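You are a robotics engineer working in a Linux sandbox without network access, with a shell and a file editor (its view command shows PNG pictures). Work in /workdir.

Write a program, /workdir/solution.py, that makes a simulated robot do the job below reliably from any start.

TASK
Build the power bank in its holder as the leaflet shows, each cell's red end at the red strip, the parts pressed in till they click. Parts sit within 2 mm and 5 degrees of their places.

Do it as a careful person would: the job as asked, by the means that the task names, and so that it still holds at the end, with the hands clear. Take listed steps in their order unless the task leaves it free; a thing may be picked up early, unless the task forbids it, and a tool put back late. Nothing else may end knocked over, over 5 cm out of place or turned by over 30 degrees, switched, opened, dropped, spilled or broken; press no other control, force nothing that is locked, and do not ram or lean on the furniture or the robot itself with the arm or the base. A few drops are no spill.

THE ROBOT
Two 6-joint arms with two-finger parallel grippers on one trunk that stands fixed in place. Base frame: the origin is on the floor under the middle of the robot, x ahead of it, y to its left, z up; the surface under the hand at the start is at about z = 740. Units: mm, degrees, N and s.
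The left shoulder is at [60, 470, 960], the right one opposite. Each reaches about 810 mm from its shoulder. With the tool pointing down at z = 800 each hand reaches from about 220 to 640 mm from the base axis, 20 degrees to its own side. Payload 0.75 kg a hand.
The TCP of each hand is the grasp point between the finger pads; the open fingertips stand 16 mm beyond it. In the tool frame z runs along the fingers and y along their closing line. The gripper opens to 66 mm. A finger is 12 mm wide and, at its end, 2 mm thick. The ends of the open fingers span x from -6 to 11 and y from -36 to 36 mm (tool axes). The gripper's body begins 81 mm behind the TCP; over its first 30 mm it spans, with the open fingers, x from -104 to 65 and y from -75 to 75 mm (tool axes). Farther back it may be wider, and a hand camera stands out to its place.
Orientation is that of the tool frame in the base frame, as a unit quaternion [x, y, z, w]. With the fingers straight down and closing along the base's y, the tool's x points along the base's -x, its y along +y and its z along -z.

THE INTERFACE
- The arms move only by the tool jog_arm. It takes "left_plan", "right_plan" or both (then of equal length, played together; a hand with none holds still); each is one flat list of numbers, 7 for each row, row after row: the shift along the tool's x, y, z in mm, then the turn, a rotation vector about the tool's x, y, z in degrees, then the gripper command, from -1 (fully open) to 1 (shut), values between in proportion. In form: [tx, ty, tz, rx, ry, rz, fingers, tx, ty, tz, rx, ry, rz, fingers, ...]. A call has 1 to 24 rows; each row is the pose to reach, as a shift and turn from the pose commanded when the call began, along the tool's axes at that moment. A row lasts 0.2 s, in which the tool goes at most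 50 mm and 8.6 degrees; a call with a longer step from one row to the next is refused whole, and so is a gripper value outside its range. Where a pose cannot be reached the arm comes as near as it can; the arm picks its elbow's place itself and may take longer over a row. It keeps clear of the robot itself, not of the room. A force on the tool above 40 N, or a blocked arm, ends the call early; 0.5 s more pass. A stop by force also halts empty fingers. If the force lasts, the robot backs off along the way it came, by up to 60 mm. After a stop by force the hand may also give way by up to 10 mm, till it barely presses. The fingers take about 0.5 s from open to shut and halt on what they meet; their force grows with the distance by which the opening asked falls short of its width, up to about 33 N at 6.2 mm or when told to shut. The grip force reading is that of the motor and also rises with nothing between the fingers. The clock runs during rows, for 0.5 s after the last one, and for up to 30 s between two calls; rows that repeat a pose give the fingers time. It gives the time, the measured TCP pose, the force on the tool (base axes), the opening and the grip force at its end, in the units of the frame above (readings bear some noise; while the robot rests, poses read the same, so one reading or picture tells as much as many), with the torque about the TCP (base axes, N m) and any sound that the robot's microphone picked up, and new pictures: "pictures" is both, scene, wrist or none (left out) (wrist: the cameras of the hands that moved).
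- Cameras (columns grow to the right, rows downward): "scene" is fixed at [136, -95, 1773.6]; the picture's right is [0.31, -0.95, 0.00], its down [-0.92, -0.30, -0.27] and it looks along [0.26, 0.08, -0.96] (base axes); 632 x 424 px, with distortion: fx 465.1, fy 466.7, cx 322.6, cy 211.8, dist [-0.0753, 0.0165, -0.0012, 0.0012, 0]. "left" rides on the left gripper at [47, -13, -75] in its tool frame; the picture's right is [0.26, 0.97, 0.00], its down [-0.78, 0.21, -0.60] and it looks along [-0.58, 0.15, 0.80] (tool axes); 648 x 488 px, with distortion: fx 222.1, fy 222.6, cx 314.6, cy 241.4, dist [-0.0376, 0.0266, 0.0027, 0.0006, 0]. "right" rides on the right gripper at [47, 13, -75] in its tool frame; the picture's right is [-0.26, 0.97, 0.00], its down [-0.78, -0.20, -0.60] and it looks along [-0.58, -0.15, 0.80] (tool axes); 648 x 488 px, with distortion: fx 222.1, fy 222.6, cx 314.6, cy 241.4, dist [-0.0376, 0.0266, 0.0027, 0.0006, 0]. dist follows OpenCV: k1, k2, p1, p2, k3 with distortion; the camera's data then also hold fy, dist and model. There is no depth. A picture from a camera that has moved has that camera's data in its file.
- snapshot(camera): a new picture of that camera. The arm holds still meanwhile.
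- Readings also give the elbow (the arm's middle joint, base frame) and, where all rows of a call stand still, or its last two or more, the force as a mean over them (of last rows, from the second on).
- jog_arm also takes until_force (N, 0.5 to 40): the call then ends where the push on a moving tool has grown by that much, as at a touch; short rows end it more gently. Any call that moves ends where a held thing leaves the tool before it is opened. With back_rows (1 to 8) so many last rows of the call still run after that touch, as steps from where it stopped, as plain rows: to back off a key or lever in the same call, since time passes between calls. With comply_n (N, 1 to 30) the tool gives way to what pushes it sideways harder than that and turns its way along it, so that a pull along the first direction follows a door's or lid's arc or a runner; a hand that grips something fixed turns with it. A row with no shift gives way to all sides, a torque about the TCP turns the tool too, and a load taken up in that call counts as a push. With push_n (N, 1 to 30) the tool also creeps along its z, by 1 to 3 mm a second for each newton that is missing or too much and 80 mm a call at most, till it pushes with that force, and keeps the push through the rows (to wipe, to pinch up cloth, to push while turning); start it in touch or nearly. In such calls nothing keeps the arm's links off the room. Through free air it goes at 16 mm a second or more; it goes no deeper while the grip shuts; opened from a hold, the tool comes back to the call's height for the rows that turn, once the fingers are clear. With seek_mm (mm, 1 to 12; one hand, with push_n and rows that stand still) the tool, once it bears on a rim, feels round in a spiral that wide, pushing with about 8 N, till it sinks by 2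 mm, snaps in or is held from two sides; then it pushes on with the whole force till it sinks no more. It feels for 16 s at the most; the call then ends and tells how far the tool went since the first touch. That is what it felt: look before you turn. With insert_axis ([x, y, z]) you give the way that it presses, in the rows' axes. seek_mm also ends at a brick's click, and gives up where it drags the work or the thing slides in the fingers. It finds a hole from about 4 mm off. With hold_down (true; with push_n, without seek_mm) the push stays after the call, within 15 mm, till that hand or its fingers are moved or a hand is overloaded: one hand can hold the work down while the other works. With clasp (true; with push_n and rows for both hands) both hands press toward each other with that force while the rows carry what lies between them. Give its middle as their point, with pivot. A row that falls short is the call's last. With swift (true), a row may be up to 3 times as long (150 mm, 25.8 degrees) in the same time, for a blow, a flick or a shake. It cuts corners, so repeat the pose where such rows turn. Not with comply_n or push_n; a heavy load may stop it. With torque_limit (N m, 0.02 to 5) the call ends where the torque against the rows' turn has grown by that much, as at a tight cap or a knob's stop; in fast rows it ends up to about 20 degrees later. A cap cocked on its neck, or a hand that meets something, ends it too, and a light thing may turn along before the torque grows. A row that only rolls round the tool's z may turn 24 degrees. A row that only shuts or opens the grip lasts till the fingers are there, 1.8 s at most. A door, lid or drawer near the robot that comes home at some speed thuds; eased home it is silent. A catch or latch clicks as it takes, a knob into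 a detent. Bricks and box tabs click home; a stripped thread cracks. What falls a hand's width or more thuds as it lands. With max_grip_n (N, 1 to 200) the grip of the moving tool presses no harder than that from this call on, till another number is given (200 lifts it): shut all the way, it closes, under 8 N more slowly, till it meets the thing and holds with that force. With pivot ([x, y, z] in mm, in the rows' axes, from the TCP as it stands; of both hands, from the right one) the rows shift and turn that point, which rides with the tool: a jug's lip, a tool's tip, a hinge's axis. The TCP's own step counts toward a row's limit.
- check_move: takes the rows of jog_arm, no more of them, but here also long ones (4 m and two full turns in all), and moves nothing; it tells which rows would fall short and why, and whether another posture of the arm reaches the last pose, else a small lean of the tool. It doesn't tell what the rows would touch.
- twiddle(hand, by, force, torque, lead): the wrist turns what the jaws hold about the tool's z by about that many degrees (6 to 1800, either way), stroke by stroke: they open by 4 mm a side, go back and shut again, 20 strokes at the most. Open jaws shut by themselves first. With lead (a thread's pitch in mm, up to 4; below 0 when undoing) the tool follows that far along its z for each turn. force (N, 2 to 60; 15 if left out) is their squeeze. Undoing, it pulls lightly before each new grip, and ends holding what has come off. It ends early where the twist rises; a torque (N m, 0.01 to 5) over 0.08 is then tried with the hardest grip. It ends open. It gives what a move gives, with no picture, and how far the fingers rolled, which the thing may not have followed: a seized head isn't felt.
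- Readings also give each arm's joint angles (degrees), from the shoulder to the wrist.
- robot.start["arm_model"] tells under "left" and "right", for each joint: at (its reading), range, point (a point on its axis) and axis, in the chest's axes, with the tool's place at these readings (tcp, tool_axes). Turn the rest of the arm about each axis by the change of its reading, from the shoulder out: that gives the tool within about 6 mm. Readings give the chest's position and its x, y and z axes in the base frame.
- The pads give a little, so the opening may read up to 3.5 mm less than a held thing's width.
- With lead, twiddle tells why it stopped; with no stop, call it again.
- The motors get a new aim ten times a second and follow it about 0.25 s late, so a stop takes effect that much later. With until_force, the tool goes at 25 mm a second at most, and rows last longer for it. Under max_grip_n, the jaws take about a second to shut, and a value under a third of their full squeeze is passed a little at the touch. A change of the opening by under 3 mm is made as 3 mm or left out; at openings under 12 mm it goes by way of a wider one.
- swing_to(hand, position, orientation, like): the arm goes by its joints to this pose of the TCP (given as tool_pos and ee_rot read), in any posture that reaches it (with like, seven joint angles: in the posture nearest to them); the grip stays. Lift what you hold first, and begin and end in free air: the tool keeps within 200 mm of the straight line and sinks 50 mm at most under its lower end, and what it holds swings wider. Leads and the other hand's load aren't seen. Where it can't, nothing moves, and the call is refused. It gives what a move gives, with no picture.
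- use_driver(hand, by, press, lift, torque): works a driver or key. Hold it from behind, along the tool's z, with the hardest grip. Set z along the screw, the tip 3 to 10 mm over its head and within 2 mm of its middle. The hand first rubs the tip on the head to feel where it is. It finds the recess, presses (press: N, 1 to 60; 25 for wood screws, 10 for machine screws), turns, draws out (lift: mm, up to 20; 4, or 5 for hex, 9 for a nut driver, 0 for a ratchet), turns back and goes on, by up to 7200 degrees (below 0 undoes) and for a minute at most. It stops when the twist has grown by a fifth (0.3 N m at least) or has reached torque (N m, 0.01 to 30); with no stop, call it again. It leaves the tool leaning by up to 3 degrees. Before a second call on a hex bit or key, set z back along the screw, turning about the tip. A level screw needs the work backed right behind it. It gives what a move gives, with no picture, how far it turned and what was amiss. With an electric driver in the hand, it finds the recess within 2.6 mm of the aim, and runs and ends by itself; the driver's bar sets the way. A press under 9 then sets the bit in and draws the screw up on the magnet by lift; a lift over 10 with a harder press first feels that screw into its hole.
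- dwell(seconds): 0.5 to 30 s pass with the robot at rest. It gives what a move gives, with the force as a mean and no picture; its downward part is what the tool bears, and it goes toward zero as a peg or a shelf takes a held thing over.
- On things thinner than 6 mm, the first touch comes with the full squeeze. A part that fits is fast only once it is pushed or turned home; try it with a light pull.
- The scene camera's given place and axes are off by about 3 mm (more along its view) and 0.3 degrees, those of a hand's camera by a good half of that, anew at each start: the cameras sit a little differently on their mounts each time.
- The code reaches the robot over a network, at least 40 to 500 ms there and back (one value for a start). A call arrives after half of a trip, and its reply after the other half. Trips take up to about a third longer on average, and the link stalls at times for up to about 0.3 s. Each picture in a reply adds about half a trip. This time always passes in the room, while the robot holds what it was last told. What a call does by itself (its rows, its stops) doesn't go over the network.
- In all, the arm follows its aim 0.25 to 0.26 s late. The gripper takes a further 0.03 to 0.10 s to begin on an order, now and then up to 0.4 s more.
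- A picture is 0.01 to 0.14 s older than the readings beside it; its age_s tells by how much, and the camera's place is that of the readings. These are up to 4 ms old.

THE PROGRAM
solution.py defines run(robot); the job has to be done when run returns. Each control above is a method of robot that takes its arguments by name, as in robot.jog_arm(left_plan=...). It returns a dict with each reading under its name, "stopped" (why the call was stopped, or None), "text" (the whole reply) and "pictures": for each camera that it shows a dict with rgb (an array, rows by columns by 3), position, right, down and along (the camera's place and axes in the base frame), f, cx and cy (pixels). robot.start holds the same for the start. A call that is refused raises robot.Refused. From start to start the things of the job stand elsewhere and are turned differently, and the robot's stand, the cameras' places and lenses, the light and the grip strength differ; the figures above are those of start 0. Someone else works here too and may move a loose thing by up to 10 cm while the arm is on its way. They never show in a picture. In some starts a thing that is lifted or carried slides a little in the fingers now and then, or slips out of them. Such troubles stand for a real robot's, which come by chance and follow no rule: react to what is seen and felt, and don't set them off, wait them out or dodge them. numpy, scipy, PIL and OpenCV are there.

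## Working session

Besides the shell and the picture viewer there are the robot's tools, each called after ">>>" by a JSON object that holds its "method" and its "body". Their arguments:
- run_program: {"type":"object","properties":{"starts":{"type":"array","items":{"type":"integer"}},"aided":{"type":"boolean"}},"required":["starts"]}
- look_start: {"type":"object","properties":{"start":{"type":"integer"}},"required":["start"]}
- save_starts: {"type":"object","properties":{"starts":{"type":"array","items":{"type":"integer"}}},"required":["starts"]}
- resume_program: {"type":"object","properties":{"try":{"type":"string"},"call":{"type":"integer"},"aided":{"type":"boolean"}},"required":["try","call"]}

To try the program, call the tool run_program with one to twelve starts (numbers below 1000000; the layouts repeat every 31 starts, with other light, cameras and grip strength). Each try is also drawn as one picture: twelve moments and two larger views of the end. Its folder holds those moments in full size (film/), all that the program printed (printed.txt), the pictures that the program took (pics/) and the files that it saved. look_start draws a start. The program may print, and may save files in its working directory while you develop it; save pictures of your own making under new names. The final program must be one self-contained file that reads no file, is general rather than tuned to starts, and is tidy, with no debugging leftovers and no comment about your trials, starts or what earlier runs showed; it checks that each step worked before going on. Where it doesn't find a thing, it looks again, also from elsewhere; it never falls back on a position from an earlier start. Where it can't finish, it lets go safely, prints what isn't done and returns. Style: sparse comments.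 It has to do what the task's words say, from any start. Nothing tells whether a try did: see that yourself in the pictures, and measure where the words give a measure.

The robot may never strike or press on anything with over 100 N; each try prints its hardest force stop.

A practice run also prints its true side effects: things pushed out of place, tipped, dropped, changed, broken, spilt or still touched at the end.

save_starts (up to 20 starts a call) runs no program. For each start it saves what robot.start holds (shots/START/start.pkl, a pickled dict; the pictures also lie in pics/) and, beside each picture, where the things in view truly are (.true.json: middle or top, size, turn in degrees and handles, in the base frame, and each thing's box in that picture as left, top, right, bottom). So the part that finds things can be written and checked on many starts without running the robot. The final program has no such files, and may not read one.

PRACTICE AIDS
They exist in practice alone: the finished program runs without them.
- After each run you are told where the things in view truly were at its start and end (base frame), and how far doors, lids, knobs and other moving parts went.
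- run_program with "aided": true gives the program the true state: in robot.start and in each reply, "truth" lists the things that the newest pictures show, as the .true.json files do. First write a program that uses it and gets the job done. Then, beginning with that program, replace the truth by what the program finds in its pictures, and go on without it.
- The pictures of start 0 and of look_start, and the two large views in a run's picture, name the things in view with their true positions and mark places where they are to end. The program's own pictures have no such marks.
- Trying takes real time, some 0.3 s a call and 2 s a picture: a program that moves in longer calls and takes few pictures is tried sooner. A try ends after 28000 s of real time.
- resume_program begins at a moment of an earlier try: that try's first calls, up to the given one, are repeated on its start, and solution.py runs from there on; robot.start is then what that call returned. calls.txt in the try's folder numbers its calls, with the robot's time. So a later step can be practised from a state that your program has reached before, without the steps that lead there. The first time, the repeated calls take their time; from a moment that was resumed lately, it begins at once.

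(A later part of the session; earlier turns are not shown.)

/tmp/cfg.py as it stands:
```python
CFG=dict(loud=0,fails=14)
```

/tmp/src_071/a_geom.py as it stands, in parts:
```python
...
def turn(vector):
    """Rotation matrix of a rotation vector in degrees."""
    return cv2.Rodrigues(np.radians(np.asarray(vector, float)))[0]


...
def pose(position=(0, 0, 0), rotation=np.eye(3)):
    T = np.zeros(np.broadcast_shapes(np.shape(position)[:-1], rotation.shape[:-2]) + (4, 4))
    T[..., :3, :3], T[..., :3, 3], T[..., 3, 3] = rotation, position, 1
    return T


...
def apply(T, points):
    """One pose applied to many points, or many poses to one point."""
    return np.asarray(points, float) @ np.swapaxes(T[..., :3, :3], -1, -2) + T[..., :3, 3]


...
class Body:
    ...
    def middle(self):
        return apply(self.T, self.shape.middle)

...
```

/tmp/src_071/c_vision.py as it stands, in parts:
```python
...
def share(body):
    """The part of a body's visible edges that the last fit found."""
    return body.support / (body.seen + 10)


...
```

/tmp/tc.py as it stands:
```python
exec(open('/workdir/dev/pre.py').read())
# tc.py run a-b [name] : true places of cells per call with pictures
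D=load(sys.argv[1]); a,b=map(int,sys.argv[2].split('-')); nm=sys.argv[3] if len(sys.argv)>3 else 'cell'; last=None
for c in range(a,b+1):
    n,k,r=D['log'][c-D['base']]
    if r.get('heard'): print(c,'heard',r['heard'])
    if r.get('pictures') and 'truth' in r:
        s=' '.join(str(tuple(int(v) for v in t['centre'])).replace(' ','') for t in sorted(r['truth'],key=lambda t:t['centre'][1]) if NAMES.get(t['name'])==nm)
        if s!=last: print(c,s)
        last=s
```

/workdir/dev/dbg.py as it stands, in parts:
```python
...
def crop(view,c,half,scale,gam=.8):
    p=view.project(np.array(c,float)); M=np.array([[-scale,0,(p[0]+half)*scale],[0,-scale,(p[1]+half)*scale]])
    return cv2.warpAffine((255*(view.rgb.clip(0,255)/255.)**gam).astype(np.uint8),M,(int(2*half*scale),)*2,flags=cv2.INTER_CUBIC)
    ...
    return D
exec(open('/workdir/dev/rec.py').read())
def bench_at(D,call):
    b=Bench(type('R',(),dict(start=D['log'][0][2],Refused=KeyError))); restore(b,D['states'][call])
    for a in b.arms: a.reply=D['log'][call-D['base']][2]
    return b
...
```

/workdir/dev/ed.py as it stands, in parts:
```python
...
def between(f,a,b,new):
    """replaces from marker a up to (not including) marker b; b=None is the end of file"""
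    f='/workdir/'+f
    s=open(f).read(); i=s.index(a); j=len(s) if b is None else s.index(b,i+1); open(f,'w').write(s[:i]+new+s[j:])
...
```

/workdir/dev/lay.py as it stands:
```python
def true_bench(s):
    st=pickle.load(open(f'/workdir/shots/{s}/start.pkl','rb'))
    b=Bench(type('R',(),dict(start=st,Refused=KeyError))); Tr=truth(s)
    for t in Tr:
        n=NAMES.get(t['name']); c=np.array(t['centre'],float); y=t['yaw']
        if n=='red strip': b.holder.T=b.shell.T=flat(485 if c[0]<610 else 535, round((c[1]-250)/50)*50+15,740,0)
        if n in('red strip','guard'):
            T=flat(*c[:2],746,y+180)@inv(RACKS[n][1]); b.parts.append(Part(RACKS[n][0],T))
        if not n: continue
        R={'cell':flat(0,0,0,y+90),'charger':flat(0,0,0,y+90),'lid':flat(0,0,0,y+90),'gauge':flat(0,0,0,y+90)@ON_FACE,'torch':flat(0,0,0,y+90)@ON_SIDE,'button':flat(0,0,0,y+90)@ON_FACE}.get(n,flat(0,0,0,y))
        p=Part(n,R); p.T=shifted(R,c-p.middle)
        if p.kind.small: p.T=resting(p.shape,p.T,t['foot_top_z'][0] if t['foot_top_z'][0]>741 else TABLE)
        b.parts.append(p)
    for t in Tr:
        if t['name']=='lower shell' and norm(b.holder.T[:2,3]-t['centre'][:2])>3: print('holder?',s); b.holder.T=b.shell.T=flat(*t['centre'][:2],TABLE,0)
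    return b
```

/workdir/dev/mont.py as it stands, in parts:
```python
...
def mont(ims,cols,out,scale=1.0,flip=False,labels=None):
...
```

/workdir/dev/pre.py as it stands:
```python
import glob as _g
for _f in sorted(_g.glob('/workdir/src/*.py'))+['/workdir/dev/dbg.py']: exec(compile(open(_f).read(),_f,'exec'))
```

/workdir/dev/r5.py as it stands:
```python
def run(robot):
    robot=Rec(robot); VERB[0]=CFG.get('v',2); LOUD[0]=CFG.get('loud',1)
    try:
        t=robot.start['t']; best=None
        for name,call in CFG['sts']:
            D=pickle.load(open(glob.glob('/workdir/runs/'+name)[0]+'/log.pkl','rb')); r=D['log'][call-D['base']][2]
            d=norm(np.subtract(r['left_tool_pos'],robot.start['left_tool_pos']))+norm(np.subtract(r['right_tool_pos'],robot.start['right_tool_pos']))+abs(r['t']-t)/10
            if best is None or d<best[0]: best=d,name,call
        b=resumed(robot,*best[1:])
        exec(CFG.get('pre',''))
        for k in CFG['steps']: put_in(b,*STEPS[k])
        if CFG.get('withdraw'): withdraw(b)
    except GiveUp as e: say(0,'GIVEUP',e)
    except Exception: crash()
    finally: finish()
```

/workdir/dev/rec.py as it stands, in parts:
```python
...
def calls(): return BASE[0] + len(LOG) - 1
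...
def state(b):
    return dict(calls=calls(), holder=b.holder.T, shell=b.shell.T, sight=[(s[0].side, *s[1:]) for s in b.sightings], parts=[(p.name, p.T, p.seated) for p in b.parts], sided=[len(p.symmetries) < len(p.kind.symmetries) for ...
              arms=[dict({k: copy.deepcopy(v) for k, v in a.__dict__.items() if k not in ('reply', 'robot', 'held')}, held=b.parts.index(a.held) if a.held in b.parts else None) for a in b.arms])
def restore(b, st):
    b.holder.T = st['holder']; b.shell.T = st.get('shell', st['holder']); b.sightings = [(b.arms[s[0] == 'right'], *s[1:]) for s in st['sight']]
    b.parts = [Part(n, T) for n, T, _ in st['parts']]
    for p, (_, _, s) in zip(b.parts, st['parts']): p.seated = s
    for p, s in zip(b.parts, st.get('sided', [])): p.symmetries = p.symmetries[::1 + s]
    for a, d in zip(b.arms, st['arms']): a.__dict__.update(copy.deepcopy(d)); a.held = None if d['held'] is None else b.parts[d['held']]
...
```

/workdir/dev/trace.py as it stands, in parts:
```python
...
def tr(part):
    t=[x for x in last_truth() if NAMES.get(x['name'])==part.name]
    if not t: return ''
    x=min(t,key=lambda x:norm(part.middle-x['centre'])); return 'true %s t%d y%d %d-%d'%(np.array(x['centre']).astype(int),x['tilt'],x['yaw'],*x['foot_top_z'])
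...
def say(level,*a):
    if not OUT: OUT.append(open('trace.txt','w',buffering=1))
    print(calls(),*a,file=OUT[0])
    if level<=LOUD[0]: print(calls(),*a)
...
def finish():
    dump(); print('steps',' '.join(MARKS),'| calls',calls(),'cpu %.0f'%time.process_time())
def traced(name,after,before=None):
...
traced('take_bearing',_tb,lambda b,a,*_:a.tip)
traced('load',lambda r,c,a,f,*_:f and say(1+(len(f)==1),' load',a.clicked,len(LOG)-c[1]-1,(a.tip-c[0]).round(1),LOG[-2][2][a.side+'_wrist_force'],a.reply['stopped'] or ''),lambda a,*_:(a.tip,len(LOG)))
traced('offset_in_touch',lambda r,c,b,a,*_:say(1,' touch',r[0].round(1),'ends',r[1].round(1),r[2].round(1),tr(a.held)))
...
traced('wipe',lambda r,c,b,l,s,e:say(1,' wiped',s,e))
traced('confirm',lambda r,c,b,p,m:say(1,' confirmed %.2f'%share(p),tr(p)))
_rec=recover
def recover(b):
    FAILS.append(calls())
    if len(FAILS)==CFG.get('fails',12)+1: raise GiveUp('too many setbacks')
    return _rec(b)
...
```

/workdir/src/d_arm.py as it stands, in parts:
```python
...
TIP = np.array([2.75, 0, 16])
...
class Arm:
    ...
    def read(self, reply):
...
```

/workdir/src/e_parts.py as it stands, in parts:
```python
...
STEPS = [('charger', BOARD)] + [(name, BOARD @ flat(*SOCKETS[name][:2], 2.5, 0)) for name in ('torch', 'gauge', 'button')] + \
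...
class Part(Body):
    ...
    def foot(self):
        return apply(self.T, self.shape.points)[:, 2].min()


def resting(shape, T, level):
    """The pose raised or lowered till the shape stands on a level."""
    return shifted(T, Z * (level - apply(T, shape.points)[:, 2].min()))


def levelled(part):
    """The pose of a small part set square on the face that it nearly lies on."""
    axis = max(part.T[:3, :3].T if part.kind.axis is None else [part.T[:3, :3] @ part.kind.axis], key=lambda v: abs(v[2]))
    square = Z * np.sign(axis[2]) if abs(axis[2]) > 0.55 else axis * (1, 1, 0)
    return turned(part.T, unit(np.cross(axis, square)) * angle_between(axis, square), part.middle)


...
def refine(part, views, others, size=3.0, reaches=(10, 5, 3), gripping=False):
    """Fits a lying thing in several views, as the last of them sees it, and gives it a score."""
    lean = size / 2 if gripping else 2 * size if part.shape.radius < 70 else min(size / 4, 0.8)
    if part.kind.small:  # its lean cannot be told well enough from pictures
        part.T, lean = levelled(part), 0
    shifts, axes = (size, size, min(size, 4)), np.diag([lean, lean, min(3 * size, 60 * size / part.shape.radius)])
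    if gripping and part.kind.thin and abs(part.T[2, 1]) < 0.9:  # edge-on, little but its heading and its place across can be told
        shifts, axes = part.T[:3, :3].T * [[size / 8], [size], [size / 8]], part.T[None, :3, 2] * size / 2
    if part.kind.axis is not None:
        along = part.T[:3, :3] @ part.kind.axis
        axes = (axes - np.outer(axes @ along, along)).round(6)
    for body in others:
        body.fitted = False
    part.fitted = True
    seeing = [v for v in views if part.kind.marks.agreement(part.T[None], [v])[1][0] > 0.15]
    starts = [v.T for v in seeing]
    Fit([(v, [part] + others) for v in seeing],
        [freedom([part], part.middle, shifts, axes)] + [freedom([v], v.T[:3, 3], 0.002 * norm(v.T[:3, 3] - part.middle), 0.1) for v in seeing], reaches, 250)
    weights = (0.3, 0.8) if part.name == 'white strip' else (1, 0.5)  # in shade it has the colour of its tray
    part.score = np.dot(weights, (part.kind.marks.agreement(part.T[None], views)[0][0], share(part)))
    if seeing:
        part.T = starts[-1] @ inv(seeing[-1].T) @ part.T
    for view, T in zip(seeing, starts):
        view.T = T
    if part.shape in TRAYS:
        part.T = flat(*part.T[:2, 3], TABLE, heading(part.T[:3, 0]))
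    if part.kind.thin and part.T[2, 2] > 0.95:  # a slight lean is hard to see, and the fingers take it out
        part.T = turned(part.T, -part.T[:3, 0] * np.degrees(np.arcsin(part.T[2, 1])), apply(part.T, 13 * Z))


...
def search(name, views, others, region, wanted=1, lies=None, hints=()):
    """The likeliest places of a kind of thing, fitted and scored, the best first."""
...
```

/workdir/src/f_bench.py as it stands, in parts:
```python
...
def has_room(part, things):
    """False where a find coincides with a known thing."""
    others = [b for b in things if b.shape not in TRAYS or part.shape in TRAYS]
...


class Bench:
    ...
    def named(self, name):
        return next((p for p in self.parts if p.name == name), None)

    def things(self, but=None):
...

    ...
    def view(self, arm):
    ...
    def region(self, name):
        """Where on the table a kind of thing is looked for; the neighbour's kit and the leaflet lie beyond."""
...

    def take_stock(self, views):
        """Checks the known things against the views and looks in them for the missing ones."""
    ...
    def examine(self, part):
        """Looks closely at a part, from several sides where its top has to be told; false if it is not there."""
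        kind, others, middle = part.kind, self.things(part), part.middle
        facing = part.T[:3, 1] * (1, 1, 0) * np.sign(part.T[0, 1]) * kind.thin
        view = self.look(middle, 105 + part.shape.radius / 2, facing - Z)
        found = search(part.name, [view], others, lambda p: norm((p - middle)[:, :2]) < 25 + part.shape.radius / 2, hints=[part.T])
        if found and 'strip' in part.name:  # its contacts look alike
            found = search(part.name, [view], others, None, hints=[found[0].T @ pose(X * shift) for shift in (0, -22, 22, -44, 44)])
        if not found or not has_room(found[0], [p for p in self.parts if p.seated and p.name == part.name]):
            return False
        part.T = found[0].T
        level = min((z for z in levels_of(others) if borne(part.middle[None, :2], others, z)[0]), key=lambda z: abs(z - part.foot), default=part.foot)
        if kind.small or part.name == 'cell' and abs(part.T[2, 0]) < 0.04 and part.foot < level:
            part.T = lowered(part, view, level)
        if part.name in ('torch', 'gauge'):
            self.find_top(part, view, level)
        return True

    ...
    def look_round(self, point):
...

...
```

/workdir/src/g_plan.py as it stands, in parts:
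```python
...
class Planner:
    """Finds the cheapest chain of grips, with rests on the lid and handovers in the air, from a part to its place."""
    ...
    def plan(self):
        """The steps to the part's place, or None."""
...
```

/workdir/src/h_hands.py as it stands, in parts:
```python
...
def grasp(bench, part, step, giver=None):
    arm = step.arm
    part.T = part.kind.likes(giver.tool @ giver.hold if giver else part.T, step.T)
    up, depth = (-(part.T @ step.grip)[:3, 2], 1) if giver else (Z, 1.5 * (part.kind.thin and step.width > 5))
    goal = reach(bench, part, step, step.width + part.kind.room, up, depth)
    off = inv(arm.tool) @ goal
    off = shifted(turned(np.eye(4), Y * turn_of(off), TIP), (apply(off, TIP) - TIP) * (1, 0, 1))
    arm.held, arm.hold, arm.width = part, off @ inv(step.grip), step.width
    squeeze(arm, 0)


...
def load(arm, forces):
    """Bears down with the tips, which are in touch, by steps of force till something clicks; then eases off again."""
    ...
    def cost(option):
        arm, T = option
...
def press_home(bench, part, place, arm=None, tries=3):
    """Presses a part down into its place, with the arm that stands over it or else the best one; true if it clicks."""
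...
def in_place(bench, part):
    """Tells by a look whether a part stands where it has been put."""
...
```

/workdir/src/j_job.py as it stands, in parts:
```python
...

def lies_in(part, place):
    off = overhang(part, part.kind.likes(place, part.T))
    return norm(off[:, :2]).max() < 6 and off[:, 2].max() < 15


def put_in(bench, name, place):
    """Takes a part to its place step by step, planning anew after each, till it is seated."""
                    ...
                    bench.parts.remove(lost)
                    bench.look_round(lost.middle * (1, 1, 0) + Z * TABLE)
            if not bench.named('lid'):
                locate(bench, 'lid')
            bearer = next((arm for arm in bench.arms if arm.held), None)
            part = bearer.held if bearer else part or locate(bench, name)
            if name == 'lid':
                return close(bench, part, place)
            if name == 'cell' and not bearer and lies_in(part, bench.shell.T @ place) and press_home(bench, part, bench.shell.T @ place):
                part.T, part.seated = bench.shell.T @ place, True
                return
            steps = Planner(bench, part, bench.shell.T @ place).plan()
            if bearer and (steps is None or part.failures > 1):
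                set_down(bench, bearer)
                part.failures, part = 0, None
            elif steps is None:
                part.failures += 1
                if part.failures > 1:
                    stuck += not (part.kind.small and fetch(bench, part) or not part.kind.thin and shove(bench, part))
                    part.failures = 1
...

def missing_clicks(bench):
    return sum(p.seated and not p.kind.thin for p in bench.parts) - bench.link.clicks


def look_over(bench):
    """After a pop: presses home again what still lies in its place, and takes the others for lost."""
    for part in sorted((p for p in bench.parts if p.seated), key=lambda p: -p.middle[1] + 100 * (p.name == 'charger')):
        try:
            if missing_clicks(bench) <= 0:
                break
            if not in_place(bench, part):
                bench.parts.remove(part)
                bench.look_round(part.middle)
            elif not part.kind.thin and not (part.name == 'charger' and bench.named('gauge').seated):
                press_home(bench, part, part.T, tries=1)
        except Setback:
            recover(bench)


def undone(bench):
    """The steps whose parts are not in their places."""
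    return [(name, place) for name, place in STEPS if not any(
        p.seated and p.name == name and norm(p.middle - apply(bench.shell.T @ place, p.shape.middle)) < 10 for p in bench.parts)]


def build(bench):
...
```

```bash
cd /workdir; ./e <<'EOF'
between(J,"            if name == 'cell' and not bearer and lies_in","            steps = Planner",'''            goal = bench.shell.T @ place
            if not bearer and lies_in(part, goal) and (missing_clicks(bench) < 0 or name == 'cell' and press_home(bench, part, goal)):
                part.T, part.seated = goal, True
                return
''')
sub(J,"Planner(bench, part, bench.shell.T @ place).plan()","Planner(bench, part, goal).plan()")
between(J,"def missing_clicks(","def undone(",'''def look_over(bench):
    """After a pop: presses home again what still lies in its place, and takes the others for lost."""
    seated = sorted((p for p in bench.parts if p.seated and not p.kind.thin), key=lambda p: (p.name == 'charger', -p.middle[1]))
    for part in seated:
        with contextlib.suppress(Setback):
            if missing_clicks(bench) > 0:
                recover(bench)
                if not in_place(bench, part):
                    bench.parts.remove(part)
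                    bench.look_round(part.middle)
                elif part.name != 'charger' or all(p.name != 'gauge' for p in seated):
                    press_home(bench, part, part.T, tries=1)


''')
sub(J,"def lies_in(",'''def missing_clicks(bench):
    return sum(p.seated and not p.kind.thin for p in bench.parts) - bench.link.clicks


def lies_in(''')
sub('dev/trace.py',"a.clicked","a.link.clicked")
sub('dev/trace.py',"traced('confirm',lambda r,c,b,p,m:say(1,' confirmed %.2f'%share(p),tr(p)))","traced('in_place',lambda r,c,b,p:say(1 if r else 0,' in place',p.name,r,'%.2f'%share(p),tr(p)))\ntraced('press_home',lambda r,c,b,p,*a,**k:say(1 if r else 0,' pressed home',p.name,r))\ntraced('look_over',lambda r,c,b:c>0 and say(0,'LOOKED OVER',c,missing_clicks(b)),lambda b:missing_clicks(b))\ntraced('let_go',lambda r,c,a,*_:calls()-c>1 and say(0,'WEDGED',calls()-c,a.opening),lambda *a:calls())")
sub('dev/trace.py',"'| calls',calls()","'| clicks',BENCH[0].link.clicks,'calls',calls()")
sub('dev/rec.py',"('reply', 'robot', 'held')","('reply', 'link', 'held')")
sub('dev/rec.py',"dict(calls=calls(), ","dict(calls=calls(), clicks=b.link.clicks, ")
sub('dev/rec.py',"    for p, s in zip(b.parts, st.get('sided'","    b.link.clicks = st.get('clicks', sum(p.seated and not p.kind.thin for p in b.parts))\n    for p, s in zip(b.parts, st.get('sided'")
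sub('dev/r5.py',"for k in CFG['steps']: put_in(b,*STEPS[k])","for k in CFG['steps']: put_in(b,*STEPS[k]); look_over(b)\n        if CFG.get('finish'):\n            globals()['prepare']=lambda b:0; build(b)")
EOF
cat /tmp/lay1.py; python - <<'EOF'
exec(open('/workdir/dev/pre.py').read())
D=load('071_start18'); b=bench_at(D,405); p=b.named('white strip'); t=time.time()
P=Planner(b,p,b.shell.T@STEPS[6][1]); print(time.time()-t); s=P.plan(); print(time.time()-t)
for x in s or []:
    for y in (x,x.taker):
        if y: print(y.what,y.arm.side,y.width,apply(y.grip,TIP).round(1),y.grip[:3,2].round(2),(y.T@y.grip)[:3,2].round(2),y.T[:3,3].round(),y.T[:3,2].round(2),y.lean)
import resource; print(resource.getrusage(0).ru_maxrss/1e3)
EOF
```

```text
exec(open('/workdir/dev/pre.py').read()); exec(open('/workdir/dev/lay.py').read())
for s in map(int,sys.argv[1:]) if sys.argv[1:] else range(31):
    b=true_bench(s); out=[]
    for name,place in STEPS[:-1]:
        loose=sorted([p for p in b.parts if p.name==name and not p.seated],key=lambda p:norm(p.middle-b.holder.middle))
        if not loose: out.append('no '+name); continue
        for p in loose:
            P=Planner(b,p,b.shell.T@place); st=P.plan()
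            if st: break
        if not st: out.append('NONE %s %s'%(name,p.middle.round().astype(int)))
        else:
            worst=max(strain(x.arm.joints_for(leaned(x.T@x.grip,x.lean))) for x in st)
            T=leaned(st[0].T@st[0].grip,st[0].lean); h=hand(T,st[0].width+p.kind.room); room=clearance(h[:2],b.obstacles(p))
            if worst>6 or room<1.5 or len(st)>4: out.append('%s(%d s%.0f r%.1f)'%(name,len(st),worst,room))
        p.T=b.shell.T@place; p.seated=True
    print(s,b.holder.T[:2,3],len(b.parts),'; '.join(out),flush=True)
0.6788003444671631
0.7758665084838867
195.272
```

```bash
cd /workdir; cat > /tmp/fl.py <<'EOF'
exec(open('/workdir/dev/pre.py').read())
D=load('071_start18'); b=bench_at(D,405); p=b.named('white strip'); t=time.time()
print(p.T.round(3),p.foot)
P=Planner(b,p,b.shell.T@STEPS[6][1]); print(np.isfinite(P.cost[0]).sum((0,2)),P.cost[0].min(),np.isfinite(P.hop[0][234:,:234]).sum(),P.hop[0][234:,:234].min())
s=P.plan(); print(time.time()-t)
for x in s or []:
    for y in (x,x.taker):
        if y: print(y.what,y.arm.side,y.width,apply(y.grip,TIP).round(1),y.grip[:3,2].round(2),(y.T@y.grip)[:3,2].round(2),y.T[:3,3].round(),y.T[:3,2].round(2),y.lean)
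EOF
python /tmp/fl.py
```

```text
[[ -0.     0.04  -1.   588.26]
 [ -1.    -0.     0.    93.89]
 [ -0.     1.     0.04 746.35]
 [  0.     0.     0.     1.  ]] 745.1091198966822
[26  0] 2.2468288615740013 3060 27.12248048990927
0.7196402549743652
```

```bash
cd /workdir; ./e <<'EOF'
sub(E,'''        return apply(self.T, self.shape.points)[:, 2].min()

''','''        return apply(self.T, self.shape.points)[:, 2].min()

    @property
    def prone(self):
        return self.kind.thin and abs(self.T[2, 1]) > 0.99

''')
sub(E,"    if part.kind.small:  # its lean","    if part.kind.small or part.prone:  # its lean")
sub(E,'"""The pose of a small part set square','"""The pose of a part set square')
sub(F,"if kind.small or part.name == 'cell' and abs(part.T[2, 0]) < 0.04 and part.foot < level:","if kind.small or (part.prone or part.name == 'cell' and abs(part.T[2, 0]) < 0.04) and part.foot < level + 1.5 * part.prone:")
sub(H,"(Z, 1.5 * (part.kind.thin and step.width > 5))","(Z, 2 * part.prone)")
EOF
sed -i "s/^print(p.T.round(3),p.foot)/p.T=levelled(p); p.T=resting(p.shape,p.T,746)/" /tmp/fl.py; python /tmp/fl.py; ./mk r5 "sts=[('071_start18',403)],steps=[6],loud=2,fails=4,withdraw=1"
```

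```text
[31  0] 1.7967229822854551 3060 27.12248048990927
0.7238466739654541
pick left 17 [-15.    2.5   8.5] [ 0.53 -0.85  0.  ] [-0.   -0.53 -0.85] [588.  94. 747.] [-1.  0. -0.] 0
pass left 17 [-15.    2.5   8.5] [ 0.53 -0.85  0.  ] [ 0.16 -0.78 -0.6 ] [430.  70. 850.] [-0.35 -0.61  0.71] 0
take right 2 [15.   0.  11.9] [-0.28  0.   -0.96] [ 0.1   0.73 -0.68] [430.  70. 850.] [-0.35 -0.61  0.71] 0
seat right 2 [15.   0.  11.9] [-0.28  0.   -0.96] [ 0.    0.28 -0.96] [ 503. -116.  758.] [0. 0. 1.] 0
```

>>> {"method": "resume_program", "body": {"try": "071_start18", "call": 403, "aided": true}}

```text
start 18: the program ran to its end; ended at 1175 s after 63 calls; force stops 0; side effects: none; picture: runs/072_start18/film.png
truly, at the start (base frame, mm): red contact strip middle [638.0, 94.0, 754.0], turned -90.0 degrees; white contact strip middle [592.0, 95.0, 754.0], turned -90.0 degrees; protection board middle [655.0, -312.0, 754.0], turned -81.0 degrees; round cell middle [320.0, 115.0, 749.0], turned 60.0 degrees; round cell middle [321.0, 66.0, 749.0], turned 133.0 degrees; round cell middle [326.0, -8.0, 749.0], turned -88.0 degrees; round cell middle [510.0, 209.0, 749.0], turned -94.0 degrees; round cell middle [454.0, 107.0, 755.0], turned 17.0 degrees; round cell middle [447.0, 38.0, 755.0], turned -178.0 degrees; charger board middle [641.0, -398.0, 759.0], turned -85.0 degrees; charge gauge middle [572.0, -5.0, 748.0], turned -29.0 degrees; power button middle [395.0, -323.0, 744.0], turned 109.0 degrees; torch module middle [627.0, -89.0, 745.0], turned -177.0 degrees; upper shell middle [388.0, -146.0, 767.0], turned -71.0 degrees; lower shell middle [535.0, -135.0, 762.0], turned -90.0 degrees; parts board middle [589.0, -358.0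, 747.0], turned -81.0 degrees
truly, at the end (base frame, mm): red contact strip middle [569.0, -114.0, 767.0], turned -90.0 degrees; white contact strip middle [500.0, -115.0, 767.0], turned -90.0 degrees; protection board middle [534.0, -185.0, 767.0], turned -180.0 degrees; round cell middle [320.0, 115.0, 749.0], turned 60.0 degrees; round cell middle [321.0, 66.0, 749.0], turned 133.0 degrees; round cell middle [326.0, -8.0, 749.0], turned -88.0 degrees; round cell middle [510.0, 209.0, 749.0], turned -94.0 degrees; round cell middle [451.0, 106.0, 755.0], turned 17.0 degrees; round cell middle [446.0, 38.0, 755.0], turned -178.0 degrees; charger board middle [535.0, -207.0, 762.0], turned -90.0 degrees; charge gauge middle [535.0, -199.0, 768.0], turned -89.0 degrees; power button middle [510.0, -200.0, 768.0], turned -13.0 degrees; torch module middle [561.0, -210.0, 767.0], turned 89.0 degrees; upper shell middle [388.0, -146.0, 767.0], turned -71.0 degrees; thumb nut middle [450.0, 395.0, 758.0], turned -90.0 degrees; rubber cushion middle [498.0, 395.0, 755.0], turned -90.0 degrees
405  look [ 0.67  0.01 -0.75] 138
405 EXAMINE white strip True [579.2  93.9 747.2] z[-1.  0.  0.] h-90 true [577  95 747] t90 y-90 746-748
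405 PLAN white strip pick:l/32@-15 pass:l/53@-15 seat:r/16@15
406  refit [-0.8 -0.6 -1.3] [-0. -0.  0.] sc 0.63 sh 0.51 [578.4  93.2 746. ] z[-1.  0. -0.] h-90 true [577  95 747] t90 y-90 746-748
407  refit [-0.2  0.5 -0.1] [0. 0. 0.] sc 0.76 sh 0.64 [578.3  93.7 745.8] z[-1.  0.  0.] h-90 true [577  95 747] t90 y-90 746-748
416  hold d [-0.5  0.   0.2] [ 0.2  0.7 -0.6] sh 0.72 op 15.8 true [575  96 775] t90 y-90 774-776
416  picked
416 PLAN white strip pass:l/53@-15 seat:r/24@15
420  refit [-0.6 -0.1  0.2] [ 0.  0. -0.] sc 0.62 sh 0.68 [362.2   1.7 850.5] z[-0.71  0.    0.71] h-90 true [361   2 853] t46 y-91 846-861
421  refit [ 0.7 -0.1  0.7] [-0. -0. -0.] sc 0.64 sh 0.68 [362.9   1.6 851.2] z[-0.71  0.    0.71] h-90 true [361   2 854] t46 y-91 847-861
429  hold d [ 0.  -0.5 -0. ] [ 0.7  0.  -0.5] sh 0.74 op 0.8 true [361   2 858] t45 y-91 851-865
429  picked
429 PLAN white strip seat:r/24@14
433  hold d [ 0.  0. -0.] [0.2 0.  0.1] sh 0.76 op 0.8 true [ 502 -116  802] t0 y-90 794-811
433  bearing True [-0.4 -0.2 -0.1] sh 0.84 rel [-0.2 -1.3 30.5] [ 0.  -0.4  0.4] sh 0.76 true [ 502 -116  802] t0 y-90 794-811
434  bearing True [ 0.  -0.2 -0.3] sh 0.91 
435  hold d [ 1.7  0.5 -4.3] [ 0.1 -0.3 -0. ] sh 0.75 op 0.8 true [ 503 -116  803] t0 y-90 794-811
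437  bearing True [0.4 0.  0.4] sh 0.86 rel [ 5.3  0.5 19.8] [ 0.2 -0.8 -0.4] sh 0.83 true [ 506 -114  787] t1 y-91 778-796
442  bearing True [0.1 0.5 0.1] sh 0.85 rel [-0.1  0.1  9.5] [ 0.   0.1 -0.3] sh 0.81 true [ 501 -114  777] t1 y-90 768-785
451  load False 1 [-0.1 -0.2 -0.5] [-6.5, -4.6, 5.4] 
453  bearing True [ 0.6 -0.1  0.1] sh 0.86 rel [-1.8  0.2  2.6] [-0.   5.5  0.1] sh 0.96 true [ 500 -114  769] t1 y-90 761-778
453  touch [-1.8  0.2  2.6] ends [-1.9  0.2  2.5] [-1.6  0.2  2.6] true [ 500 -114  769] t1 y-90 761-778
455  load False 1 [ 0.1 -0.4 -0.1] [3.7, 2.0, 9.9] 
462  look [-0.24  0.13 -0.96] 129
462  in place white strip True 0.91 true [ 500 -115  767] t5 y-90 758-775
462 DONE white strip
steps wh462 | clicks 4 calls 466 cpu 8
```

```bash
cd /workdir; grep -n "^7[0-9][0-9] " runs/071_start22/trace.txt | cut -c1-170 | head -14; python /tmp/tc.py 071_start22 655-760 | cut -c1-150
```

```text
351:700 SETBACK in seat the cell does not click
352:705  look [ 0.11 -0.02 -0.99] 118
353:705 EXAMINE cell True [534.1  68.8 772.8] z[0.02 0.   1.  ] h5 true [535  69 774] t58 y-88 761-788
354:705 PLAN cell pick:l/25@24 rest:l/16@24 pick:l/24@0 seat:l/20@0
355:707  refit [-1.5 -2.3 -2.5] [ 0. -1. -1.] sc 1.12 sh 0.93 [532.6  66.5 770.4] z[-0.01  0.34  0.94] h3 true [535  69 774] t58 y-88 761-788
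356:708  refit [-0.7 -0.1  0.1] [ 0. -0.  0.] sc 1.10 sh 0.90 [531.8  66.5 770.5] z[-0.01  0.34  0.94] h4 true [535  69 774] t58 y-88 761-788
357:717  hold d [-1.6  0.2  0.6] [-0.  -0.2  0. ] sh 0.62 op 17.3 true [535  69 804] t58 y-87 791-817
358:717  picked
359:717 PLAN cell rest:l/17@27 pick:l/24@0 seat:l/20@0
360:718  bearing True [-0.6  1.2 -1.3] sh 0.90 rel [-150.1    0.1   25.1] [  0.   -1.  -41.5] sh 0.74 true [387 -21 797] t38 y-133 783-811
361:722 PLAN cell pick:l/24@0 seat:l/20@0
362:723  refit [ 0.9 -1.8 -2.3] [-1. -1.  0.] sc 1.19 sh 0.96 [387.9 -21.6 779.1] z[-0.01  0.01  1.  ] h-41 true [390 -22 782] t31 y-131 770-795
363:724  refit [-0.3  0.2  0.2] [-0. -0.  0.] sc 1.25 sh 0.98 [387.6 -21.4 779.3] z[-0.02  0.01  1.  ] h-41 true [390 -22 782] t31 y-131 770-795
364:728  hold d [-0.2 -0.  -0.7] [-0.   0.9  0.1] sh 0.86 op 16.9 true [391 -19 814] t32 y-130 802-827
655 (535,-20,768) (535,2,768) (535,24,767) (535,46,767) (535,69,767) (532,90,791)
657 (535,-20,768) (535,2,767) (535,24,767) (535,46,767) (535,68,767) (535,90,773)
662 (534,-19,770) (534,3,770) (534,25,770) (534,47,771) (534,70,774) (534,89,778)
664 heard pop
675 (535,-20,768) (535,3,768) (535,25,767) (535,47,767) (535,69,774) (520,94,793)
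688 (535,-20,768) (535,2,768) (535,25,767) (535,47,767) (535,69,774) (547,91,796)
705 (535,-19,768) (535,3,768) (535,25,767) (535,47,767) (535,69,774) (527,118,799)
707 (535,-19,768) (535,3,767) (535,25,767) (535,47,767) (535,69,774) (515,122,766)
717 (535,-20,768) (535,2,768) (535,24,767) (535,47,767) (535,69,804) (512,134,762)
718 (387,-21,797) (535,-20,768) (535,2,768) (535,24,767) (535,47,767) (511,134,762)
723 (390,-22,782) (535,-20,768) (535,2,768) (535,24,767) (535,47,767) (511,134,762)
728 (535,-20,768) (391,-19,814) (535,2,768) (535,24,767) (535,47,767) (511,134,762)
729 (535,-20,767) (535,2,767) (535,24,767) (535,47,767) (536,93,809) (488,143,749)
730 (535,-20,767) (535,2,767) (535,24,767) (535,47,767) (531,91,795) (488,143,749)
732 (535,-20,768) (535,2,767) (535,24,767) (535,46,767) (535,90,774) (488,143,749)
742 heard snap
746 (535,-20,768) (535,2,767) (535,24,767) (535,46,767) (535,91,767) (488,143,749)
```

```bash
cd /workdir; ./mk r5 "sts=[('071_start22',707)],steps=[],finish=1,loud=1,fails=14,withdraw=1,pre='b.link.clicks=8; [b.parts.remove(p) for p in b.parts[:] if p.name==\"cell\" and not p.seated]; look_over(b)'"
```

```text
(no output)
```

>>> {"method": "resume_program", "body": {"try": "071_start22", "call": 707, "aided": true}}

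```text
start 22: the program ran to its end; ended at 1771 s after 54 calls; force stops 0; side effects: none; picture: runs/073_start22/film.png
truly, at the start (base frame, mm): red contact strip middle [628.0, 250.0, 754.0], turned -90.0 degrees; white contact strip middle [582.0, 250.0, 754.0], turned -90.0 degrees; protection board middle [633.0, -205.0, 754.0], turned -93.0 degrees; round cell middle [405.0, 304.0, 755.0], turned -90.0 degrees; round cell middle [342.0, 243.0, 753.0], turned 119.0 degrees; round cell middle [309.0, 198.0, 749.0], turned 127.0 degrees; round cell middle [503.0, 304.0, 755.0], turned -90.0 degrees; round cell middle [489.0, 215.0, 755.0], turned -82.0 degrees; round cell middle [453.0, 79.0, 749.0], turned 180.0 degrees; charger board middle [602.0, -286.0, 759.0], turned -97.0 degrees; charge gauge middle [362.0, -268.0, 745.0], turned 128.0 degrees; power button middle [408.0, 94.0, 744.0], turned -18.0 degrees; torch module middle [493.0, -171.0, 751.0], turned -130.0 degrees; upper shell middle [369.0, -72.0, 767.0], turned -111.0 degrees; thumb nut middle [450.0, 395.0, 758.0], turned -90.0 degrees; parts board middle [510.0, 250.0, 746.0], turned -90.0 degrees
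truly, at the end (base frame, mm): red contact strip middle [569.0, 36.0, 767.0], turned -90.0 degrees; white contact strip middle [501.0, 35.0, 767.0], turned -90.0 degrees; protection board middle [535.0, -34.0, 767.0], turned 180.0 degrees; round cell middle [535.0, 68.0, 767.0], turned -90.0 degrees; round cell middle [535.0, 46.0, 767.0], turned -90.0 degrees; round cell middle [516.0, 123.0, 766.0], turned -119.0 degrees; round cell middle [535.0, 24.0, 767.0], turned -90.0 degrees; round cell middle [535.0, 2.0, 767.0], turned 91.0 degrees; round cell middle [535.0, -20.0, 768.0], turned -90.0 degrees; charger board middle [535.0, -57.0, 762.0], turned -90.0 degrees; charge gauge middle [535.0, -49.0, 768.0], turned -90.0 degrees; power button middle [510.0, -50.0, 768.0], turned 124.0 degrees; torch module middle [561.0, -61.0, 767.0], turned 90.0 degrees; upper shell middle [369.0, -72.0, 767.0], turned -111.0 degrees; lower shell middle [535.0, 15.0, 762.0], turned -90.0 degrees; thumb nut middle [450.0, 495.0, 758.0], turned -90.0 degrees
711  in place cell False 0.91 true [535  69 774] t58 y-88 761-788
713 STOCK short 0.85 [ 558 -238  748] | long  0.67 [506 252 746] | lid 0.00 [367 -72 766] | cell 1.10 [533  68 772]
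713 LOOKED OVER 1 0
714 EXAMINE cell True [533.   68.  771.6] z[0. 0. 1.] h5 true [535  69 774] t58 y-88 761-788
719  load True 1 [ 0.7  0.7 -4.3] [0.0, 1.2, 11.7] 
721  pressed home cell True
721 DONE cell
730 STOCK short 1.09 [ 559 -236  748] | long  1.13 [506 252 746] | lid 1.24 [368 -72 766]
740 STOCK short 1.07 [ 558 -236  748] | long  0.91 [506 252 746] | lid 1.05 [369 -72 766]
751 STOCK short 1.16 [ 558 -235  748] | long  0.77 [506 253 746] | lid 1.15 [367 -72 766]
761 STOCK short 1.01 [ 559 -236  748] | long  1.24 [506 252 746] | lid 1.18 [368 -72 765]
761 GIVEUP no cell was found
steps ce721 | clicks 9 calls 761 cpu 19
```

```bash
cd /workdir; ./e <<'EOF'
sub(F,'''            for part in found or search(name, views, self.things(), self.region(name), wanted, kind.lies[:2]):
''','''            for lies in [kind.lies[:2]] + [LEANING] * (name == 'cell'):
                found = found or [p for p in search(name, views, self.things(), self.region(name), wanted, lies) if has_room(p, self.things())]
            for part in found:
''')
sub(E,"STRIP_GRIPS =","LEANING = [pose(rotation=turn(Y * angle)) for angle in (-30, -15, 15, 30)]\nSTRIP_GRIPS =")
EOF
cat > /tmp/st.py <<'EOF'
exec(open('/workdir/dev/pre.py').read())
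# st.py run a b : redo take_stock on the pictures of calls a..b
D=load(sys.argv[1]); a,z=int(sys.argv[2]),int(sys.argv[3]); b=bench_at(D,a); views=[]
for c in range(a,z+1):
    r=D['log'][c-D['base']][2]
    for side in r.get('pictures',{}):
        for A in b.arms: A.read(r)
        views.append(b.view(b.arms[side=='right']))
t=time.time(); b.take_stock(views); print(len(views),'views',time.time()-t)
for p in b.parts:
    if not p.seated: print(p.name,'%.2f'%p.score,p.middle.round(),p.T[:3,0].round(2))
print([t for t in r['truth'] if t['name']=='round cell'][2])
mont([crop(v,[516,123,766],50,3) for v in views[:4]],4,'/tmp/v.png')
EOF
rm /tmp/v.png; python /tmp/st.py 073 722 730;  python /tmp/st.py 073 731 740
```

```text
8 views 8.547422409057617
short tray 1.09 [ 559. -236.  748.] [ 1.   -0.04  0.  ]
long tray 1.13 [506. 252. 746.] [1.   0.01 0.  ]
lid 1.23 [368. -72. 766.] [ 0.93 -0.36 -0.01]
cell 1.19 [514. 123. 765.] [ 0.27  0.79 -0.56]
{'name': 'round cell', 'centre': [516.0, 123.0, 766.0], 'yaw': -119.0, 'tilt': 95, 'foot_top_z': [739.0, 792.0]}
8 views 8.521194696426392
short tray 1.07 [ 558. -236.  748.] [ 1.   -0.05  0.  ]
long tray 0.91 [506. 252. 746.] [1.   0.01 0.  ]
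lid 1.05 [369. -72. 766.] [ 0.93 -0.36 -0.01]
cell 1.13 [514. 122. 766.] [ 0.27  0.78 -0.56]
{'name': 'round cell', 'centre': [516.0, 123.0, 766.0], 'yaw': -119.0, 'tilt': 95, 'foot_top_z': [739.0, 792.0]}
```

View /tmp/v.png

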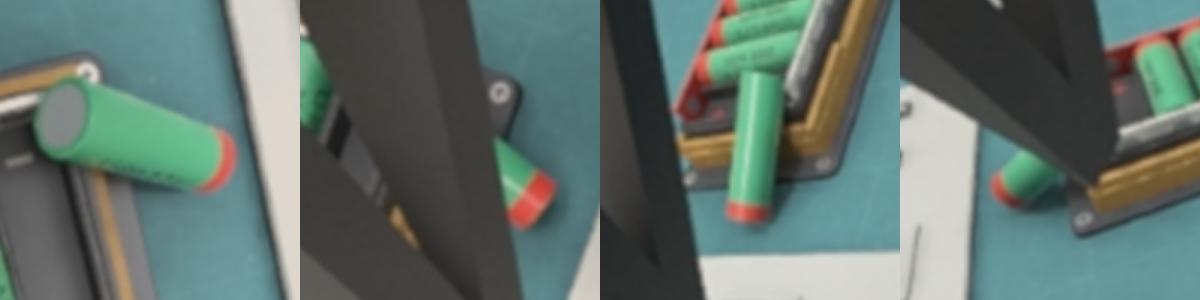

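```bash
cd /workdir; ./mk r5 "sts=[('073_start22',721)],steps=[],finish=1,loud=1,fails=14,withdraw=1,pre='[setattr(p,\"seated\",True) for p in b.parts if p.name==\"cell\"]'"; head -3 runs/073_start22/calls.txt; tail -2 runs/073_start22/calls.txt
```

```text
1 0.9 s swing_to
2 3.8 s jog_arm
3 5.2 s jog_arm
760 1768.0 s jog_arm
761 1771.4 s jog_arm
```

>>> {"method": "resume_program", "body": {"try": "073_start22", "call": 721, "aided": true}}

```text
start 22: the program ran to its end; ended at 1907 s after 110 calls; force stops 0; side effects: none; picture: runs/074_start22/film.png
truly, at the start (base frame, mm): red contact strip middle [628.0, 250.0, 754.0], turned -90.0 degrees; white contact strip middle [582.0, 250.0, 754.0], turned -90.0 degrees; protection board middle [633.0, -205.0, 754.0], turned -93.0 degrees; round cell middle [405.0, 304.0, 755.0], turned -90.0 degrees; round cell middle [342.0, 243.0, 753.0], turned 119.0 degrees; round cell middle [309.0, 198.0, 749.0], turned 127.0 degrees; round cell middle [503.0, 304.0, 755.0], turned -90.0 degrees; round cell middle [489.0, 215.0, 755.0], turned -82.0 degrees; round cell middle [453.0, 79.0, 749.0], turned 180.0 degrees; charger board middle [602.0, -286.0, 759.0], turned -97.0 degrees; charge gauge middle [362.0, -268.0, 745.0], turned 128.0 degrees; power button middle [408.0, 94.0, 744.0], turned -18.0 degrees; torch module middle [493.0, -171.0, 751.0], turned -130.0 degrees; upper shell middle [369.0, -72.0, 767.0], turned -111.0 degrees; thumb nut middle [450.0, 395.0, 758.0], turned -90.0 degrees; parts board middle [510.0, 250.0, 746.0], turned -90.0 degrees
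truly, at the end (base frame, mm): upper shell middle [535.0, 15.0, 773.0], turned -90.0 degrees; thumb nut middle [450.0, 445.0, 758.0], turned -90.0 degrees; thumb nut middle [450.0, 495.0, 758.0], turned -90.0 degrees; thumb nut middle [450.0, 395.0, 758.0], turned -90.0 degrees; thumb nut middle [450.0, 545.0, 758.0], turned -90.0 degrees; rubber cushion middle [498.0, 445.0, 755.0], turned -90.0 degrees; rubber cushion middle [498.0, 495.0, 755.0], turned -90.0 degrees; rubber cushion middle [498.0, 395.0, 755.0], turned -90.0 degrees; rubber cushion middle [498.0, 545.0, 755.0], turned -90.0 degrees; stop peg middle [542.0, 445.0, 760.0], turned -90.0 degrees; stop peg middle [542.0, 495.0, 760.0], turned -90.0 degrees; stop peg middle [542.0, 395.0, 760.0], turned -90.0 degrees; stop peg middle [542.0, 545.0, 760.0], turned -90.0 degrees; parts board middle [540.0, 470.0, 748.0], turned -90.0 degrees; cross bar middle [585.0, 470.0, 759.0], turned 0.0 degrees; cross bar middle [629.0, 470.0, 759.0], turned 0.0 degrees
730 STOCK short 1.08 [ 558 -236  748] | long  1.11 [506 252 746] | lid 1.26 [367 -72 766] | cell 1.19 [514 123 765]
732 EXAMINE cell True [513.4 122.3 764.2] z[0.17 0.52 0.84] h71 true [516 123 766] t95 y-119 739-792
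732 PLAN cell pick:l/13@0 seat:l/20@0
741 PLAN cell seat:l/20@-0
750  touch [ 1.4 -3.6  8. ] ends [ 1.5 -3.6  9. ] [ 1.4 -3.6  7. ] true [537  87 777] t106 y90 765-788
760  touch [ 0.3 -0.3  5.3] ends [ 0.3 -0.3  6. ] [ 0.3 -0.3  4.6] true [535  90 774] t107 y89 762-786
771  load True 1 [ 0.6  0.7 -2.4] [4.9, -3.1, 12.5] 
773  pressed home cell True
773 DONE cell
774 EXAMINE lid True [367.2 -72.9 765.8] z[-0.01 -0.01  1.  ] h-21 true [369 -72 767] t0 y-111 760-773
774  clasp left [ 0.07 -0.34 -0.94] [ 1.   -0.    0.07] [0.1 0.1 0.1 0.1 0.  0.  0.  0.1 0. ]
774  clasp right [ 0.13  0.28 -0.95] [ 0.99 -0.    0.14] [0.5 0.  0.  0.  0.  0.  0.  0.7 0.6]
783  lid [-165.6  -87.6   -6.4] [  0.5  -0.2 -21.5] sh 0.83 0.00 [ 0.4 60.6 16.7] [ -2.3 -59.3  13.3] true [370 -72 767] t0 y-112 760-773
784  lid [-168.5  -86.7   24.1] [  0.5  -0.3 -22. ] sh 0.83 0.00 [ 0.6 60.5 16.4] [ -3.2 -59.7  13.3] true [368 -71 797] t0 y-112 790-804
786  lid [-0.6 -9.1 24.3] [-5.7  0.1  7.3] sh 0.84 0.75 [-3.8 60.7 12.6] [  1.2 -61.2  15.8] true [534   7 799] t6 y-83 784-815
787  lid [-1.1 -2.8 16.1] [ 2.8  1.9 -0.3] sh 0.79 0.75 [-4.3 60.8 14.9] [  0.9 -59.7  13.4] true [534  12 789] t4 y-90 777-802
788  lid [-0.  -5.6  9.7] [-1.4  0.9  3.3] sh 0.85 0.77 [-6.5 61.6 13.1] [  2.7 -61.5  15.4] true [535  10 783] t1 y-87 775-791
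789  lid [ 0.1 -3.   4.5] [ 1.6 -0.3  0.1] sh 0.86 0.79 [-6.8 62.  14. ] [  2.9 -61.1  14.5] true [535  12 778] t2 y-90 767-789
790  lid [ 0.7 -2.2  5.5] [-1.6  0.1  2.4] sh 0.90 0.78 [-8.3 62.5 13.1] [  4.3 -61.9  15.2] true [536  13 779] t1 y-87 770-787
791  lid [-1.   0.9  5.1] [ 1.3  0.4 -0.8] sh 0.88 0.85 [-7.8 62.4 13.7] [  3.9 -61.4  14.2] true [534  16 779] t2 y-91 768-789
793  lid [-0.3  0.5  1. ] [-0.3  0.3 -0. ] sh 0.93 0.83 [-7.7 62.3 13.2] [  3.8 -61.4  14.5] true [535  16 774] t1 y-90 767-782
797  overhang [1.8 0.7 1.3] [1.6 0.7 1.7] 0.95 true [534  15 774] t0 y-90 767-781
805  wiped 1.0 1
806  overhang [ 0.1 -1.3  0.5] [-1.  -1.3  1.5] 0.98 true [534  14 774] t0 y-90 767-781
814  wiped 1.0 -1
815  overhang [-0.4  0.3  1. ] [-0.6  0.3  1. ] 0.97 true [535  16 774] t0 y-90 767-781
826  load True 3 [-1.   0.9 -1.1] [0.5, 0.3, 25.6] 
827 DONE lid
steps ce773 li827 | clicks 11 calls 831 cpu 24
```

```bash
cd /workdir; ./mk r1 "loud=0,fails=14"
```

```text
(no output)
```

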